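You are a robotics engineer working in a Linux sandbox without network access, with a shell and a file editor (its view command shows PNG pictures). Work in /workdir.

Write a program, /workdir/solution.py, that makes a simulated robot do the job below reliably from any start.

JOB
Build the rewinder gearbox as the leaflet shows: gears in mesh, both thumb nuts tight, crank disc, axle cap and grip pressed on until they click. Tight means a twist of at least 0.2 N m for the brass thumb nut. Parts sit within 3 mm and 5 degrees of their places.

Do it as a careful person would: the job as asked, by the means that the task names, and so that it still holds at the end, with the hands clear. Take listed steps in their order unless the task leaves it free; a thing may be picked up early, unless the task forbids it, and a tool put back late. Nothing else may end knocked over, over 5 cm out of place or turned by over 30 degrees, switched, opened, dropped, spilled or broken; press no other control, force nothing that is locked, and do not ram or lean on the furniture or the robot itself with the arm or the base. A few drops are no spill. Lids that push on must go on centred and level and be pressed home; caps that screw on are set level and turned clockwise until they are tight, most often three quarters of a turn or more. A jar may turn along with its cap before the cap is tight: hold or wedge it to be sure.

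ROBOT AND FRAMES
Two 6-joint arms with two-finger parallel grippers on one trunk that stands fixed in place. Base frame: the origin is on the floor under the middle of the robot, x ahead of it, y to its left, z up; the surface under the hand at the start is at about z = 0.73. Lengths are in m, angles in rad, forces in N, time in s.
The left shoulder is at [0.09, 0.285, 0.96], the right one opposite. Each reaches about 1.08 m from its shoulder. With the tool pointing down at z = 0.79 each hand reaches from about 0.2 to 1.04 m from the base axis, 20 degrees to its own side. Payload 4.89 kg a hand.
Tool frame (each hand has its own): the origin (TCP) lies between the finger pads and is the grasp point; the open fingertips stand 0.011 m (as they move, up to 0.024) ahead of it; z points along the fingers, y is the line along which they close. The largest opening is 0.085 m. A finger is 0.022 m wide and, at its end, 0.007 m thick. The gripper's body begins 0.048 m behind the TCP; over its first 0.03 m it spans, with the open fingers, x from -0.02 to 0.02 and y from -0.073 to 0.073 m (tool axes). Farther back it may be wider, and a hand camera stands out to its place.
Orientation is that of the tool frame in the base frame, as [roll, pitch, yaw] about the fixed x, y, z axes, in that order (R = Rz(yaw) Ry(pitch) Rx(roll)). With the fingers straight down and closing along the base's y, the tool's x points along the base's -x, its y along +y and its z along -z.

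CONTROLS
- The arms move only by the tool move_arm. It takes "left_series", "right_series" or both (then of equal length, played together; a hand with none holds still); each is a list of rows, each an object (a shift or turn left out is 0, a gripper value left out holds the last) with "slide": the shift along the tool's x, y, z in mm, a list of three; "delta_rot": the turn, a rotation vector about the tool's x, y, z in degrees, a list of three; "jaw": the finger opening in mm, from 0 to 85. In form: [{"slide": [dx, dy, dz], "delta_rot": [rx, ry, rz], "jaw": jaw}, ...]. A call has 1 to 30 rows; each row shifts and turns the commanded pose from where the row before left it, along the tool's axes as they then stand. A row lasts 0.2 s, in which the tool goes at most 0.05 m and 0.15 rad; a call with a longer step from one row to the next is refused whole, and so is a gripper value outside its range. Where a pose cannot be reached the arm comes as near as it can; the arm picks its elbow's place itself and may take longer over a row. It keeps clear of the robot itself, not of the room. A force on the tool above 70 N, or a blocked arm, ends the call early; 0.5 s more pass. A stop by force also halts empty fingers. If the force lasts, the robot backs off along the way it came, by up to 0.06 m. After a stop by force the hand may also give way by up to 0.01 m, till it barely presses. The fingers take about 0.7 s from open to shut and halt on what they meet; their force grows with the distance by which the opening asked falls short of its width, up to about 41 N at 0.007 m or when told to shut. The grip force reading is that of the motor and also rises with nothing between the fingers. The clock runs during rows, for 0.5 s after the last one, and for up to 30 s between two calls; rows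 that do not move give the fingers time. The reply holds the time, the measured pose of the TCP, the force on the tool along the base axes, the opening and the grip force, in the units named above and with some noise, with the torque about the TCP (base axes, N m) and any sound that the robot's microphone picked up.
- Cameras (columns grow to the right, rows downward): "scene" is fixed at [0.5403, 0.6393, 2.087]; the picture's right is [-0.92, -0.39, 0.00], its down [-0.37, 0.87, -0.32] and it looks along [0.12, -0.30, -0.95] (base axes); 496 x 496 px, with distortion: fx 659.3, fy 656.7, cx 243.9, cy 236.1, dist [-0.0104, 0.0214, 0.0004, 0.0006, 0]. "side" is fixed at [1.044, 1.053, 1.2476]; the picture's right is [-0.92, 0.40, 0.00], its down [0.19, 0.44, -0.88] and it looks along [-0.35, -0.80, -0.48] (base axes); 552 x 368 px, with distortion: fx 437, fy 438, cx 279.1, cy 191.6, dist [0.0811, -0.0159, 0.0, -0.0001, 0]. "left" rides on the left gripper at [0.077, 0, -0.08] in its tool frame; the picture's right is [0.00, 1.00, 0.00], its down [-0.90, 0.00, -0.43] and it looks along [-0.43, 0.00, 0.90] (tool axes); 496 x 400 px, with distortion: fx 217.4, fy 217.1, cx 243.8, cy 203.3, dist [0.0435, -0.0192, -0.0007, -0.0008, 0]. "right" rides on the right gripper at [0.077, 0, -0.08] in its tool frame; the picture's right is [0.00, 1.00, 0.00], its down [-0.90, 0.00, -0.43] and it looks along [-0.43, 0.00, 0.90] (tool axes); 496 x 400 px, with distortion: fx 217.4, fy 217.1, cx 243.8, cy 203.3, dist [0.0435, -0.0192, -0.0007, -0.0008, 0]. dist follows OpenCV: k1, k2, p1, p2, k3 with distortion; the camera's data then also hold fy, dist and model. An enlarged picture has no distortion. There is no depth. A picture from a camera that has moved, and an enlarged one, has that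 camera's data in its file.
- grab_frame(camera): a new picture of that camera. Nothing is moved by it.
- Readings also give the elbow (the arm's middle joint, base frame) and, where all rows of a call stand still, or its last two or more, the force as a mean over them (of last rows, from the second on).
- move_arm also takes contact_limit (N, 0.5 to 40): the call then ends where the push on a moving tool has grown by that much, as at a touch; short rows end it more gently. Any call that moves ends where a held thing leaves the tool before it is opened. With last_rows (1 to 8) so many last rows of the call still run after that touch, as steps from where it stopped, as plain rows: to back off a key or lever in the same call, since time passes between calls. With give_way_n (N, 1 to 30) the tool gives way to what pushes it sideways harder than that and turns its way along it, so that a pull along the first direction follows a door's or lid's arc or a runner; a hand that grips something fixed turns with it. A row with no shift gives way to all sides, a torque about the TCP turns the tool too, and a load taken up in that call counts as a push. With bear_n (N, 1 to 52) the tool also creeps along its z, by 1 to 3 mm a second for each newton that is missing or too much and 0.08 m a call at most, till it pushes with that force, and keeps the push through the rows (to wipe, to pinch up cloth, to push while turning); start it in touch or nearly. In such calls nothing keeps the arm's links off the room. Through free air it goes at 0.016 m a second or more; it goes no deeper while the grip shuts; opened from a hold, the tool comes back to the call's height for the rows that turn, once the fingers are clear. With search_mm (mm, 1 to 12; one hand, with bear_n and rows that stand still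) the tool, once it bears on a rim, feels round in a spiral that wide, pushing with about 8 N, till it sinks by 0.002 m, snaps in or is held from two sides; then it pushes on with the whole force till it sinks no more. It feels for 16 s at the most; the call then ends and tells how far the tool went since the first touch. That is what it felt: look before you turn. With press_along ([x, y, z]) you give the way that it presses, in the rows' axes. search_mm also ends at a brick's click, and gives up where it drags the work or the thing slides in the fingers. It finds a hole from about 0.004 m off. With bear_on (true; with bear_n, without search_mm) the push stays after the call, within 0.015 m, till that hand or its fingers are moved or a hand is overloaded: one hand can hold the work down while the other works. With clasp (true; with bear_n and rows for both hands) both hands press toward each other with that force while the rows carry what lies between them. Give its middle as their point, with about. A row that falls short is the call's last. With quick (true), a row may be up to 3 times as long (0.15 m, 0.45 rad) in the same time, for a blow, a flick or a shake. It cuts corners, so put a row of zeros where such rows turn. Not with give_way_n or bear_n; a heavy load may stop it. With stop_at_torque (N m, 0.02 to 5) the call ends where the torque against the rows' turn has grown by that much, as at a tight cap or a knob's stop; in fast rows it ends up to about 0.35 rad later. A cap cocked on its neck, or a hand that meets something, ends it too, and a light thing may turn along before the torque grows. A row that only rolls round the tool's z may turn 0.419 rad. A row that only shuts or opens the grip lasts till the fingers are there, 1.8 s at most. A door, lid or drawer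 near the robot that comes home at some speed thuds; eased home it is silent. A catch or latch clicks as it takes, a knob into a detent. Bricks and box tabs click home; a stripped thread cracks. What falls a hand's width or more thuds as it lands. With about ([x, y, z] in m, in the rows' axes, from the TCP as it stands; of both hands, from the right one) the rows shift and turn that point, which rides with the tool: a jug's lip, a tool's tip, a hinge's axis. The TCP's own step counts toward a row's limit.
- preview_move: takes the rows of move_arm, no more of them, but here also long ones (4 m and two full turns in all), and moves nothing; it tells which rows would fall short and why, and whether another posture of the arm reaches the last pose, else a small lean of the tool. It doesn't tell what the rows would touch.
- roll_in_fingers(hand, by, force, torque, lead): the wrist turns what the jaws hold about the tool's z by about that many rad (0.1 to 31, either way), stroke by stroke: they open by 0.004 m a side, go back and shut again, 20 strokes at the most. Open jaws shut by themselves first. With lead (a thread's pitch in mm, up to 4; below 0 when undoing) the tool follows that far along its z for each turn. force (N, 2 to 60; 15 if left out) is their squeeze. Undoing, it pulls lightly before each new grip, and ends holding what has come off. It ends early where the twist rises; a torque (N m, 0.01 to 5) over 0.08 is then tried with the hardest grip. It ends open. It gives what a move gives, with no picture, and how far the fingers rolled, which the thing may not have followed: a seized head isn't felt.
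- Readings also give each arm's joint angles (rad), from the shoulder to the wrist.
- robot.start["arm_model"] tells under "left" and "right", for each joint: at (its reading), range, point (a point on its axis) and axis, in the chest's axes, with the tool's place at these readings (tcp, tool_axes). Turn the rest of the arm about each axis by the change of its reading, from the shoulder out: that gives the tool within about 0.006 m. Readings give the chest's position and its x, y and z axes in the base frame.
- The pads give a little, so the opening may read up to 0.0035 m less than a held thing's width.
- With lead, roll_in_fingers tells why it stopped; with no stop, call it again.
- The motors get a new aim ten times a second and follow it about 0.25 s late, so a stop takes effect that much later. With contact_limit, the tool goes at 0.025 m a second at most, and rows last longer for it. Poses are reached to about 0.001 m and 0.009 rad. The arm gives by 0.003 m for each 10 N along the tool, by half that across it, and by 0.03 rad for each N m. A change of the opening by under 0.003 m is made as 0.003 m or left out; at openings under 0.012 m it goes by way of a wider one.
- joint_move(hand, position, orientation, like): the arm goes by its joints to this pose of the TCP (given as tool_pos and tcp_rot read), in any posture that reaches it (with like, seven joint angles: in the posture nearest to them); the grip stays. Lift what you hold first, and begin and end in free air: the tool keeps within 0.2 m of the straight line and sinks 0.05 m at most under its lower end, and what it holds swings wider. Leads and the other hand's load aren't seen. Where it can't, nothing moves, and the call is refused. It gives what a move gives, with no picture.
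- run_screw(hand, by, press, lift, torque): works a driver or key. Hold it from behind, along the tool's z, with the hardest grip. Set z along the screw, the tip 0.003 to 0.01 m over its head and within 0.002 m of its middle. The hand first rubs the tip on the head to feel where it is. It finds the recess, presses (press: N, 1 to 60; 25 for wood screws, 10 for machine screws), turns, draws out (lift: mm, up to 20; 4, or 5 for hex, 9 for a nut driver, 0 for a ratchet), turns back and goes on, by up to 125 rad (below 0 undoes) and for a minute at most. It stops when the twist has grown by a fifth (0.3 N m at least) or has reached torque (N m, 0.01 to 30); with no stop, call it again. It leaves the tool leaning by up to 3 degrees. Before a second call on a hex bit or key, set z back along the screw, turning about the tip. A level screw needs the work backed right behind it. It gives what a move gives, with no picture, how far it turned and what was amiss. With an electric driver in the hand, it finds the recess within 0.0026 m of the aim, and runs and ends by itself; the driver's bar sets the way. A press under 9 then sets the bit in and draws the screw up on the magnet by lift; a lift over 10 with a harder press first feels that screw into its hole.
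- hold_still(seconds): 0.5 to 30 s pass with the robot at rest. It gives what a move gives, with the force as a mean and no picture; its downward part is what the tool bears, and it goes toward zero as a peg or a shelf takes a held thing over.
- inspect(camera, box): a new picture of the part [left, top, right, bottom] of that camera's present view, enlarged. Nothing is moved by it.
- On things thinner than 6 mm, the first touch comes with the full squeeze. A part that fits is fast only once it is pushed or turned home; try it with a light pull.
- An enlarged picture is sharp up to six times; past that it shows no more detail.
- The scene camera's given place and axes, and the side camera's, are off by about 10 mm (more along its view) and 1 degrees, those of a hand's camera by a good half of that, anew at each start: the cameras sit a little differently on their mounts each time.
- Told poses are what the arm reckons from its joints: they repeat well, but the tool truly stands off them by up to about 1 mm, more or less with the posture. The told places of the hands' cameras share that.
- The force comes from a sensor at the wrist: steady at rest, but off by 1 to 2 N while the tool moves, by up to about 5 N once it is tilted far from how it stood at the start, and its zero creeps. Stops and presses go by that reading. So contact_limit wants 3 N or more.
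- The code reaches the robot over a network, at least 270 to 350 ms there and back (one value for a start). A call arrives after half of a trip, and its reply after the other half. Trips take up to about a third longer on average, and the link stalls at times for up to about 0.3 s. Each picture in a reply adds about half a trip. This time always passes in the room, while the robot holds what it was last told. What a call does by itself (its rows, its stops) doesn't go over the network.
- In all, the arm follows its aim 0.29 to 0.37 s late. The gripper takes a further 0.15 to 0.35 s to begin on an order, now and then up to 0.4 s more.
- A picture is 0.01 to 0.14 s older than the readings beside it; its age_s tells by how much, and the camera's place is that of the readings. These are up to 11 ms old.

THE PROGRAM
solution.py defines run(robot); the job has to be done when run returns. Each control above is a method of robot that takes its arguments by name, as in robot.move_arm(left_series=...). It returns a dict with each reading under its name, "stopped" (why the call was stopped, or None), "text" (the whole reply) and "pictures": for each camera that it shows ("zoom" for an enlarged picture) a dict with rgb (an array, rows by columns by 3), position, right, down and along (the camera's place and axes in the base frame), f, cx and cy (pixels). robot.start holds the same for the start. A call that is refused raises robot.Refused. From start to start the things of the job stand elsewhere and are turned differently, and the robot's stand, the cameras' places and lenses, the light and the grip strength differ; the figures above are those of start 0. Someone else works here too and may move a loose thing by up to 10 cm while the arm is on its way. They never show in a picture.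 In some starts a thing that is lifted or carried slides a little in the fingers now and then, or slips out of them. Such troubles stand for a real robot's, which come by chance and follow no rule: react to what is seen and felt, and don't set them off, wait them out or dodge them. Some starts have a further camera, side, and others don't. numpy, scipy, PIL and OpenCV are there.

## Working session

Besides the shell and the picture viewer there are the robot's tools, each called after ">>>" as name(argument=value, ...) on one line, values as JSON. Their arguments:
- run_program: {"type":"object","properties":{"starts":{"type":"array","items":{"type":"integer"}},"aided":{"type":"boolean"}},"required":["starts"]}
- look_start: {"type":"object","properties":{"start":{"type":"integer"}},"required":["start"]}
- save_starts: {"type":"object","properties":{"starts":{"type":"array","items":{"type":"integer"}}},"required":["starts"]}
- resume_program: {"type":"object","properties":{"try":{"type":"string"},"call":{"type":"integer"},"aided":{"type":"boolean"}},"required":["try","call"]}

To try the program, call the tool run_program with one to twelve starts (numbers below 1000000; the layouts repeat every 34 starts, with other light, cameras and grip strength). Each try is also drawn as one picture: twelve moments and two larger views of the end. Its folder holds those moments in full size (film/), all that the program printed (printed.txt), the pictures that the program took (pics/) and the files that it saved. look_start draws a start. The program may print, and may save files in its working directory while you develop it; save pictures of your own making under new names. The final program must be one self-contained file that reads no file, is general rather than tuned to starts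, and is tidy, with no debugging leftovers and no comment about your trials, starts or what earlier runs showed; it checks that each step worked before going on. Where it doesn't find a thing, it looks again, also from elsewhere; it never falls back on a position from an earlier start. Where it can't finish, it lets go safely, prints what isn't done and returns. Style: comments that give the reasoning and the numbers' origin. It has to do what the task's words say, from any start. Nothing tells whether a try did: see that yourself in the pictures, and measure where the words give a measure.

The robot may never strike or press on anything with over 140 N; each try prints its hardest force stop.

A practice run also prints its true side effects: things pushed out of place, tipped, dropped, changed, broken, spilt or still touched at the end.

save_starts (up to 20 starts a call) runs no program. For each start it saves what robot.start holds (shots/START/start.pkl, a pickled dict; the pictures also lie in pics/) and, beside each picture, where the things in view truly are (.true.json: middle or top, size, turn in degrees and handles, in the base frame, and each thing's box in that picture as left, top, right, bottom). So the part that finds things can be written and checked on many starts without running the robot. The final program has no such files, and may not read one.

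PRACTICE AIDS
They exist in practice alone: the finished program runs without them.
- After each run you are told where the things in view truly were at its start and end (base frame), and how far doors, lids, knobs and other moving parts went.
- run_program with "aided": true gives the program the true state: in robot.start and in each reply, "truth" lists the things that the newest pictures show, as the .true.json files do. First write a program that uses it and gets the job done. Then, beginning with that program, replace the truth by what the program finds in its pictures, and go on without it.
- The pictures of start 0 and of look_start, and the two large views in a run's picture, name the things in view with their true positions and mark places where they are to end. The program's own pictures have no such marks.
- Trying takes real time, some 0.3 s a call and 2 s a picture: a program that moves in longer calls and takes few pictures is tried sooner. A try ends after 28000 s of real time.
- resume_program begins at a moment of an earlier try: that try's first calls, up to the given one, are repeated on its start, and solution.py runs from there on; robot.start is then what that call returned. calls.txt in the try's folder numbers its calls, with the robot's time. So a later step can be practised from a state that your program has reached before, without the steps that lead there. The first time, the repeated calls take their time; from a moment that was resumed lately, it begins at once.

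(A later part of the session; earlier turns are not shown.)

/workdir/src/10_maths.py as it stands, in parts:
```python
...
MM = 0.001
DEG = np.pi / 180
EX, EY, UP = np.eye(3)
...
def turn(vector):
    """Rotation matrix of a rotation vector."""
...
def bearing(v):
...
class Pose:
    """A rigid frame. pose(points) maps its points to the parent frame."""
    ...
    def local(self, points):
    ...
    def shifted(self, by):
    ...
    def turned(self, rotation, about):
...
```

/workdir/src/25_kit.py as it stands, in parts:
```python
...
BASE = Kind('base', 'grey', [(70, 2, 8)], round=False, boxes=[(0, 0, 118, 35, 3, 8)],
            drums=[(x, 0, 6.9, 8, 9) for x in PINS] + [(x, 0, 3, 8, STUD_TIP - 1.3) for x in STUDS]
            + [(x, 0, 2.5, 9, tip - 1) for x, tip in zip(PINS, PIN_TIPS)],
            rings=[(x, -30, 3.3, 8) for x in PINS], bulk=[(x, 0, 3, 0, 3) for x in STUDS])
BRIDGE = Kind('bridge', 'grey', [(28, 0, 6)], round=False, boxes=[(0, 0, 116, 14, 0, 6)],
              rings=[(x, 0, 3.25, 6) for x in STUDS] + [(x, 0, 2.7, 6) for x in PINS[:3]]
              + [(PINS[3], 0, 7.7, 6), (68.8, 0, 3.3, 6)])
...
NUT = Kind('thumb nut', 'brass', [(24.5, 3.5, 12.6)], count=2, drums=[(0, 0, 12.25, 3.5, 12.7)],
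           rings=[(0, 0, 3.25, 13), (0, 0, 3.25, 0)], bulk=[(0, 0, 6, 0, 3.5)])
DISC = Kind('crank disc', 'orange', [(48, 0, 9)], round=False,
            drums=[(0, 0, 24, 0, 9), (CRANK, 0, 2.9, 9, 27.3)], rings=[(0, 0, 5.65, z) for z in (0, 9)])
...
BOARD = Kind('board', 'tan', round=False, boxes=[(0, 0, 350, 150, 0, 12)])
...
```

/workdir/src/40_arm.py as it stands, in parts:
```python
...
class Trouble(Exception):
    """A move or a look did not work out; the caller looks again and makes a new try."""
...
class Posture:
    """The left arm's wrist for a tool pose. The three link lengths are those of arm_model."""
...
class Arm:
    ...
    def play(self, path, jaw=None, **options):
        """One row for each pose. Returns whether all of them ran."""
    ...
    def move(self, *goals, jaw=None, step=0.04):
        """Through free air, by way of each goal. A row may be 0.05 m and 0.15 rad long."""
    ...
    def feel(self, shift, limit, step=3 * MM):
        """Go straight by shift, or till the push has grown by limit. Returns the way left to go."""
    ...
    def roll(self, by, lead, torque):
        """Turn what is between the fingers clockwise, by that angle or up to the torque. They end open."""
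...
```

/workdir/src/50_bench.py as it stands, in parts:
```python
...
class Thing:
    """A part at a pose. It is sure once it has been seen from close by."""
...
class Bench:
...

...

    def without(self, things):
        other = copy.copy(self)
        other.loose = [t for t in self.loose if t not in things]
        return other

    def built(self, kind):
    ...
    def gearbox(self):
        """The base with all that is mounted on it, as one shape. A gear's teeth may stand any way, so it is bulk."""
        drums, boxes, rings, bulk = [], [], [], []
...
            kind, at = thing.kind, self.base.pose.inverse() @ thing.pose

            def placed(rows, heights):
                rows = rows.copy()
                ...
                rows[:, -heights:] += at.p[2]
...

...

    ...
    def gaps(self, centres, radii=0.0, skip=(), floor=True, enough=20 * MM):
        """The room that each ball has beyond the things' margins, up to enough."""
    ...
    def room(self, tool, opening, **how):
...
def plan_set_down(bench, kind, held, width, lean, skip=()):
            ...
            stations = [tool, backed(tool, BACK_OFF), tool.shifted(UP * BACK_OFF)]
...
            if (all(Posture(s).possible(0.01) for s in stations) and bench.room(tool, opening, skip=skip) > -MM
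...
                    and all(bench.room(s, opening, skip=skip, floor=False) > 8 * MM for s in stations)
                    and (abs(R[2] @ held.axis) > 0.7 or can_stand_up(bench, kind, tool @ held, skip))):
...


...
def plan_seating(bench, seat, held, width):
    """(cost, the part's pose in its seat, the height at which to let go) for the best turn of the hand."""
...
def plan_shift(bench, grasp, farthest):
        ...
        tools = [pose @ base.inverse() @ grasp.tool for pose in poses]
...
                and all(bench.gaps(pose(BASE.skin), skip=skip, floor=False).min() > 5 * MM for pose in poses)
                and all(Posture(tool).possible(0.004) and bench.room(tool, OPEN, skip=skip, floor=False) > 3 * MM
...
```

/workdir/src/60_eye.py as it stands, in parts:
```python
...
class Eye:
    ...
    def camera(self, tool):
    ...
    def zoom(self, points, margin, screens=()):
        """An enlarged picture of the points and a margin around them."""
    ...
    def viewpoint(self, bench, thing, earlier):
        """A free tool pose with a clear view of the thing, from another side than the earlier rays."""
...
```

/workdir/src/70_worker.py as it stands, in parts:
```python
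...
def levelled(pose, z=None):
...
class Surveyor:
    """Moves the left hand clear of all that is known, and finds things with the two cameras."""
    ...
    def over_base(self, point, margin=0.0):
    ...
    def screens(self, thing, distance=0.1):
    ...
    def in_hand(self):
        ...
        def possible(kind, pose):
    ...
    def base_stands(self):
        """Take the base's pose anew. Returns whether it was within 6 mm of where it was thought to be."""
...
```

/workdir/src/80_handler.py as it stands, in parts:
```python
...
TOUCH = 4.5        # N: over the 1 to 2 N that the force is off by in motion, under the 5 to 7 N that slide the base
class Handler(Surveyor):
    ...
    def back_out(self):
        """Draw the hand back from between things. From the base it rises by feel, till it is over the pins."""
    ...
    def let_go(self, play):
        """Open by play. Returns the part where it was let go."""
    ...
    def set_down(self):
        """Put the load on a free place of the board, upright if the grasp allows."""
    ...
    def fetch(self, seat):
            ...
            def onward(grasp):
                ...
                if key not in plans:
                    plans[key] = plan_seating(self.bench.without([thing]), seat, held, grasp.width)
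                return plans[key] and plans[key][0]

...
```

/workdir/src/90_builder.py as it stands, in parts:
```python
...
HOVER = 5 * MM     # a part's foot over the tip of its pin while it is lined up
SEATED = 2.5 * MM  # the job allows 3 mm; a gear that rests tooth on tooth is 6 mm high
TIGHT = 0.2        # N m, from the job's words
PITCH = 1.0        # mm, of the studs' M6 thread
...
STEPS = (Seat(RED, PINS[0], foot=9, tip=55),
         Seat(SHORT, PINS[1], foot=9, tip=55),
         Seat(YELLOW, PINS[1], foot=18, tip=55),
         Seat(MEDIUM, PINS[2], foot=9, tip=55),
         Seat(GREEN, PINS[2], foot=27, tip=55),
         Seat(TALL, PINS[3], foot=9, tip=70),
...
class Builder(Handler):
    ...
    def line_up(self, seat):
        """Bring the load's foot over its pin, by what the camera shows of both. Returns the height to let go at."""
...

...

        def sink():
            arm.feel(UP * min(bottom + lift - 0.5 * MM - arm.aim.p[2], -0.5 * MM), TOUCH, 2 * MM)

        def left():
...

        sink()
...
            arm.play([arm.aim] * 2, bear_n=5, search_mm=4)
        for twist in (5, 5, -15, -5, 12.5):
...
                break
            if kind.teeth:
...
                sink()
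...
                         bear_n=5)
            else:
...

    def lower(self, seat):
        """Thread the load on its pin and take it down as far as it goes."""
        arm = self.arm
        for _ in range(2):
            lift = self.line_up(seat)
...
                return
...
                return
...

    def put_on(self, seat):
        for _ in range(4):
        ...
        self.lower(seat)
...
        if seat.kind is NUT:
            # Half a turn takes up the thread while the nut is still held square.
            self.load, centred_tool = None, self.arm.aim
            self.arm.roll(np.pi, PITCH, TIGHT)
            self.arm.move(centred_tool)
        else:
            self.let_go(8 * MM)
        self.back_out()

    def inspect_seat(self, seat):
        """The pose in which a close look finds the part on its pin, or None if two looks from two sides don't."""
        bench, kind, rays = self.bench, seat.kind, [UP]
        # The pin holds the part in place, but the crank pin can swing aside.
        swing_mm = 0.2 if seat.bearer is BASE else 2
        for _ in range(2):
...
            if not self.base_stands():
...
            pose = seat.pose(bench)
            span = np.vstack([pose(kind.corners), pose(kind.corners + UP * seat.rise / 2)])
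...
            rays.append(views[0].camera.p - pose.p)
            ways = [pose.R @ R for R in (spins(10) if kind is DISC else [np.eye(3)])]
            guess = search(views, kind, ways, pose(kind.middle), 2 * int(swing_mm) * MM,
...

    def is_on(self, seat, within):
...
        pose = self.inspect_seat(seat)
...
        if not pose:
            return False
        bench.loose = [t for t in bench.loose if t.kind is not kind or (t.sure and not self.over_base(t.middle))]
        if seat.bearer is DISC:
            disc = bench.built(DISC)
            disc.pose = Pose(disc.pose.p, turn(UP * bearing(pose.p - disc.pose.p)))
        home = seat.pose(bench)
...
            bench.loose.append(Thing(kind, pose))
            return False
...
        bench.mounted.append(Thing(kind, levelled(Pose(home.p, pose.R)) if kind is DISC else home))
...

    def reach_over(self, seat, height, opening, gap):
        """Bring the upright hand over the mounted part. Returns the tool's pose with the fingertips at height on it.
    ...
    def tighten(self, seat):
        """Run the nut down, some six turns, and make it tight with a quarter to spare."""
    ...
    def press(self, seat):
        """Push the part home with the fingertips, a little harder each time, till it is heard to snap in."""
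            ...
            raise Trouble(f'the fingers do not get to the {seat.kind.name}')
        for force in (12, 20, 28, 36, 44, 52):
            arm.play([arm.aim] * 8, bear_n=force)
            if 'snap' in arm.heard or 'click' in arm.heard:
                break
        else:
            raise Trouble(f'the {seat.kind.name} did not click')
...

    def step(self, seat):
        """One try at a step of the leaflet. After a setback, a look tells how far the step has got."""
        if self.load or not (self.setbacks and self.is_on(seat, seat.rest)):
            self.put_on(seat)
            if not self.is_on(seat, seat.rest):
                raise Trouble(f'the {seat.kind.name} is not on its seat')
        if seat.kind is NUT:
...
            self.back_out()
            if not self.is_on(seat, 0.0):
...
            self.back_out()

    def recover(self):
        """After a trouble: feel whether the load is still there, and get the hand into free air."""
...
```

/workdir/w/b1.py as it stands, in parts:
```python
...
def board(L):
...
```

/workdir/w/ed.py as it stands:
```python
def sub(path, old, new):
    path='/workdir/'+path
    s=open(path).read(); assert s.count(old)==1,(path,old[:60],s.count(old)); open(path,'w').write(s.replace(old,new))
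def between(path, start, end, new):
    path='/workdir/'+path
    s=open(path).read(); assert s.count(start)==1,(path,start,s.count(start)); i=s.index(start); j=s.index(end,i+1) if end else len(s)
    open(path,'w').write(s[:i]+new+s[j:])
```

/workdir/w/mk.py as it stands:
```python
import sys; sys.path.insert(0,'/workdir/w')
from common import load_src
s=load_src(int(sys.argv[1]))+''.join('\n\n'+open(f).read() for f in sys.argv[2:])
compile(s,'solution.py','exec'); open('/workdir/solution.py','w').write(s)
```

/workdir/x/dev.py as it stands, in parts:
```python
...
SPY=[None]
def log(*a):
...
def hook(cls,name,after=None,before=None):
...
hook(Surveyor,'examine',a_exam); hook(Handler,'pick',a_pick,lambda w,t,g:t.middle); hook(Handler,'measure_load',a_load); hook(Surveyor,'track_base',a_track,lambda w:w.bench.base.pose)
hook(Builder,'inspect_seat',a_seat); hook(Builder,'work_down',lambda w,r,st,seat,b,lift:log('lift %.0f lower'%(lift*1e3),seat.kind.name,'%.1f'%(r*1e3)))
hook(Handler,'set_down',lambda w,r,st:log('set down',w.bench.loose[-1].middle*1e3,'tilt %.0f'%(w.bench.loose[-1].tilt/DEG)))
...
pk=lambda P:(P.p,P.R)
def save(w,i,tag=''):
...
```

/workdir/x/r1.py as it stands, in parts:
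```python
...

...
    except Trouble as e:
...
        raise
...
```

```bash
cd /workdir && cat > /tmp/e.py <<'E'
from ed import *
between('src/90_builder.py','''    def lower(self, seat):''','''    def put_on(self, seat):''','''    def work_down(self, seat, bottom, lift):
        """Feel the lined-up load down its pin. bottom is the tool's height with the part home. Returns what is left."""
        arm, kind = self.arm, seat.kind
        free, pin = arm.force, seat.pose(self.bench).p

        def sink():
            arm.feel(UP * min(bottom + lift - 0.5 * MM - arm.aim.p[2], -0.5 * MM), TOUCH, 2 * MM)

        def left():
            return arm.pose.p[2] - bottom - lift - seat.rest

        sink()
        if arm.pose.p[2] - bottom > seat.entered:
            arm.play([arm.aim] * 2, bear_n=5, search_mm=4)
        for twist in (5, 5, -15, -5, 12.5):
            if left() < (1.5 * MM if kind is BRIDGE else SEATED) or arm.pose.p[2] - bottom > seat.entered:
                break
            if kind.teeth:
                # Tooth meets tooth: ease it and turn it by part of a tooth. The arm yields 0.15 mm to each newton.
                eased = arm.aim.shifted(np.clip((arm.force - free) * (1, 1, 0) * 0.15 * MM, -MM, MM) + UP * 1.5 * MM)
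                arm.move(eased, eased.turned(turn(UP * twist * DEG), pin))
                sink()
            elif kind is BRIDGE and twist > 0:
                # The studs are thicker below their thread. A degree of turn sweeps both holes over that shoulder.
                arm.play([arm.aim @ Pose(R=turn(UP * a * DEG / 2)) for a in (0, 0, 1, 2, 1, 0, -1, -2, -1, 0, 0)],
                         bear_n=5)
            else:
                arm.play([arm.aim] * 2, bear_n=8, search_mm=1.5)
        return left()

    def lower(self, seat):
        """Thread the load on its pin and take it down as far as it goes."""
        arm = self.arm
        for _ in range(2):
            lift = self.line_up(seat)
            hover = arm.aim.p[2]
            if self.work_down(seat, hover - seat.rise - HOVER, lift) < SEATED + 0.5 * MM:
                return
            # One that can't be drawn off again is let go on its pin; the look that follows tells how it sits.
            if arm.feel(UP * (hover + 8 * MM - arm.aim.p[2]), 1.5 * TOUCH) > HOVER + 8 * MM:
                return
        self.set_down()
        raise Trouble(f'the {seat.kind.name} does not go on its pin')

''')
between('src/90_builder.py','''        if seat.kind is NUT:
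            # Half a turn''','''    def inspect_seat''','''        self.bench.mounted.append(Thing(seat.kind, self.in_hand()[0].pose, sure=False))
        if seat.kind is NUT:
            # Half a turn takes up the thread while the nut is still held square.
            self.load, centred_tool = None, self.arm.aim
            self.arm.roll(np.pi, PITCH, TIGHT)
            self.arm.move(centred_tool)
        else:
            self.let_go(8 * MM)
        self.back_out()

''')
between('src/90_builder.py','''    def inspect_seat(self, seat):''','''            ways = [pose.R @ R''','''    def inspect_seat(self, seat):
        """The pose in which a close look finds the part on its pin, or None if two looks from two sides don't."""
        bench, kind, rays = self.bench, seat.kind, [UP]
        # The pin holds the part in place, but the crank pin can swing aside.
        swing_mm = 0.2 if seat.bearer is BASE else 2
        for _ in range(2):
            self.travel(self.eye.viewpoint(bench, bench.mounted[-1], rays))
            if not self.base_stands():
                self.travel(self.eye.viewpoint(bench, bench.mounted[-1], rays))
            pose = seat.pose(bench)
            span = np.vstack([pose(kind.corners), pose(kind.corners + UP * seat.rise / 2)])
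            views = [self.eye.zoom(span, 5 * MM, self.screens(bench.mounted[-1]))]
            rays.append(views[0].camera.p - pose.p)
''')
between('src/90_builder.py','''        bench, kind = self.bench, seat.kind
        del bench.mounted[STEPS.index(seat):]''','''    def reach_over''','''        bench, kind, home = self.bench, seat.kind, seat.pose(self.bench)
        # Till the look has told, the hand keeps clear of where the part was last, or else of its seat.
        if len(bench.mounted) == STEPS.index(seat):
            on_pin = [t for t in bench.loose if t.kind is kind and np.linalg.norm((t.pose.p - home.p)[:2]) < 5 * MM]
            bench.loose = [t for t in bench.loose if t not in on_pin]
            bench.mounted.append(on_pin[0] if on_pin else Thing(kind, home))
        bench.mounted[-1].sure = False
        pose = self.inspect_seat(seat)
        bench.mounted.pop()
        if not pose:
            return False
        bench.loose = [t for t in bench.loose if t.kind is not kind or (t.sure and not self.over_base(t.middle))]
        if seat.bearer is DISC:
            disc = bench.built(DISC)
            disc.pose = Pose(disc.pose.p, turn(UP * bearing(pose.p - disc.pose.p)))
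        home = seat.pose(bench)
        height = (pose(kind.corners) - home(kind.corners))[:, 2].max()
        if height > seat.rest + SEATED:
            bench.loose.append(Thing(kind, pose))
            return False
        home = home.shifted(UP * (within if height <= within + SEATED else seat.rest))
        bench.mounted.append(Thing(kind, levelled(Pose(home.p, pose.R)) if kind is DISC else home))
        return height <= within + SEATED

''')
sub('src/90_builder.py','''"""Look whether the part is on its pin, at most within over its seat. One that sits higher counts as loose."""''',
'''"""Look whether the part is on its pin, at most within over its seat. One that has stuck counts as loose."""''')
between('src/90_builder.py','''        for force in (12, 20, 28, 36, 44, 52):''','''    def recover(self):''','''        for force in (12, 20, 28, 36, 44, 52):
            arm.play([arm.aim] * 8, bear_n=force)
            if 'snap' in arm.heard or 'click' in arm.heard:
                break
        else:
            raise Trouble(f'the {seat.kind.name} did not click')
        part = self.bench.mounted[-1]
        part.pose = Pose(seat.pose(self.bench).p, part.pose.R)
        # The robot may take the pressed part for a held one, and end this call where the fingers leave it.
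        arm.play([arm.aim.shifted(UP * z * MM) for z in (4, 8, 12)], jaw=gap)

    def step(self, seat):
        """One try at a step of the leaflet. After a setback, a look tells how far the step has got."""
        if self.load or not (self.setbacks and self.is_on(seat, seat.rest)):
            self.put_on(seat)
            if not self.is_on(seat, seat.rest):
                raise Trouble(f'the {seat.kind.name} is not on its seat')
        if seat.kind is NUT:
            self.tighten(seat)
            self.back_out()
            if not self.is_on(seat, 0.0):
                raise Trouble('the thumb nut is not down on the bridge')
        elif seat.rest:
            self.press(seat)
            self.back_out()

''')
sub('src/50_bench.py','''        for thing in [self.base, *self.mounted]:
            kind, at''','''        for thing in [self.base] + [t for t in self.mounted if t.sure]:
            kind, at''')
sub('src/50_bench.py','''            if (all(Posture(s).possible(0.01) for s in stations) and bench.room(tool, opening, skip=skip) > -MM
''','''            part = (tool @ held)(kind.skin)
            if (all(Posture(s).possible(0.01) for s in stations) and bench.room(tool, opening, skip=skip) > -MM
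                    and bench.holds(part) and bench.gaps(part, skip=skip, floor=False).min() > 4 * MM
''')
sub('src/50_bench.py','''    def without(self, things):''','''    def holds(self, points):
        """Whether all these points lie over the board."""
        return (np.abs(self.board.pose.local(points)[..., :2]) < BOARD.boxes[0, 2:4]).all()

    def without(self, things):''')
sub('src/50_bench.py','''        if ((np.abs(bench.board.pose.local(poses[0](BASE.corners))[:, :2]) < BOARD.boxes[0, 2:4]).all()
''','''        if (bench.holds(poses[0](BASE.corners))
''')
sub('src/80_handler.py','plan_seating(self.bench, seat, held, grasp.width)','plan_seating(self.bench.without([thing]), seat, held, grasp.width)')
sub('x/dev.py',"hook(Builder,'lower',lambda w,r,st,seat:log('lower',seat.kind.name,'%.1f'%(r*1e3)))","hook(Builder,'work_down',lambda w,r,st,seat,b,lift:log('lift %.0f lower'%(lift*1e3),seat.kind.name,'%.1f'%(r*1e3)))")
open('/workdir/x/r1.py','a').write('''
_travel=Surveyor.travel
def travel(w,goal,jaw=None):
    try: return _travel(w,goal,jaw)
    except Trouble as e:
        if 'no clear' in str(e): save(w,-1,'noway'); pickle.dump((pk(goal),jaw,w.arm.opening),open('noway%d.pkl'%SPY[0].n,'wb'))
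        raise
Surveyor.travel=travel
''')
E
PYTHONPATH=w python3 /tmp/e.py; grep -n "def back_out" -A12 src/80_handler.py; python3 w/mk.py 90 x/dev.py x/r1.py
```

```text
20:    def back_out(self):
21-        """Draw the hand back from between things. From the base it rises by feel, till it is over the pins."""
22-        arm = self.arm
23-        if angle_between(arm.aim.axis, -UP) > 10 * DEG or not self.over_base(arm.aim.p, 10 * MM):
24-            arm.move(backed(arm.aim, BACK_OFF), step=0.012)
25-            return
26-        tallest = max(t.pose(t.kind.corners)[:, 2].max() for t in [self.bench.base, *self.bench.mounted])
27-        rise = tallest + 10 * MM - self.underside(arm.aim)
28-        if rise > 0 and arm.feel(UP * rise, TOUCH, 4 * MM) > 0:
29-            raise Trouble('the hand is caught on the gearbox')
30-
31-    def trace_board(self, thing):
32-        """Where a part lies near the board's edge, the close views of it also tell just where the edge runs."""
```

```bash
cd /workdir && cat > /tmp/e.py <<'E'
from ed import *
sub('src/90_builder.py','''        # The robot may take the pressed part for a held one, and end this call where the fingers leave it.
        arm.play([arm.aim.shifted(UP * z * MM) for z in (4, 8, 12)], jaw=gap)
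''','''        # The push bends open fingers in, so that they count as holding the disc till they are opened wider.
        arm.play([arm.aim.shifted(UP * z * MM) for z in (2, 4, 4, 4, 8)], jaw=1.4 * gap)
''')
sub('src/90_builder.py','''        self.bench.mounted.append(Thing(seat.kind, self.in_hand()[0].pose, sure=False))
''','''        self.bench.mounted[STEPS.index(seat):] = [Thing(seat.kind, self.in_hand()[0].pose, sure=False)]
''')
E
PYTHONPATH=w python3 /tmp/e.py; python3 w/mk.py 90 x/dev.py x/r1.py; rm -rf runs/00* runs/01* runs/02[0-5]*/pics
```

```text
(no output)
```

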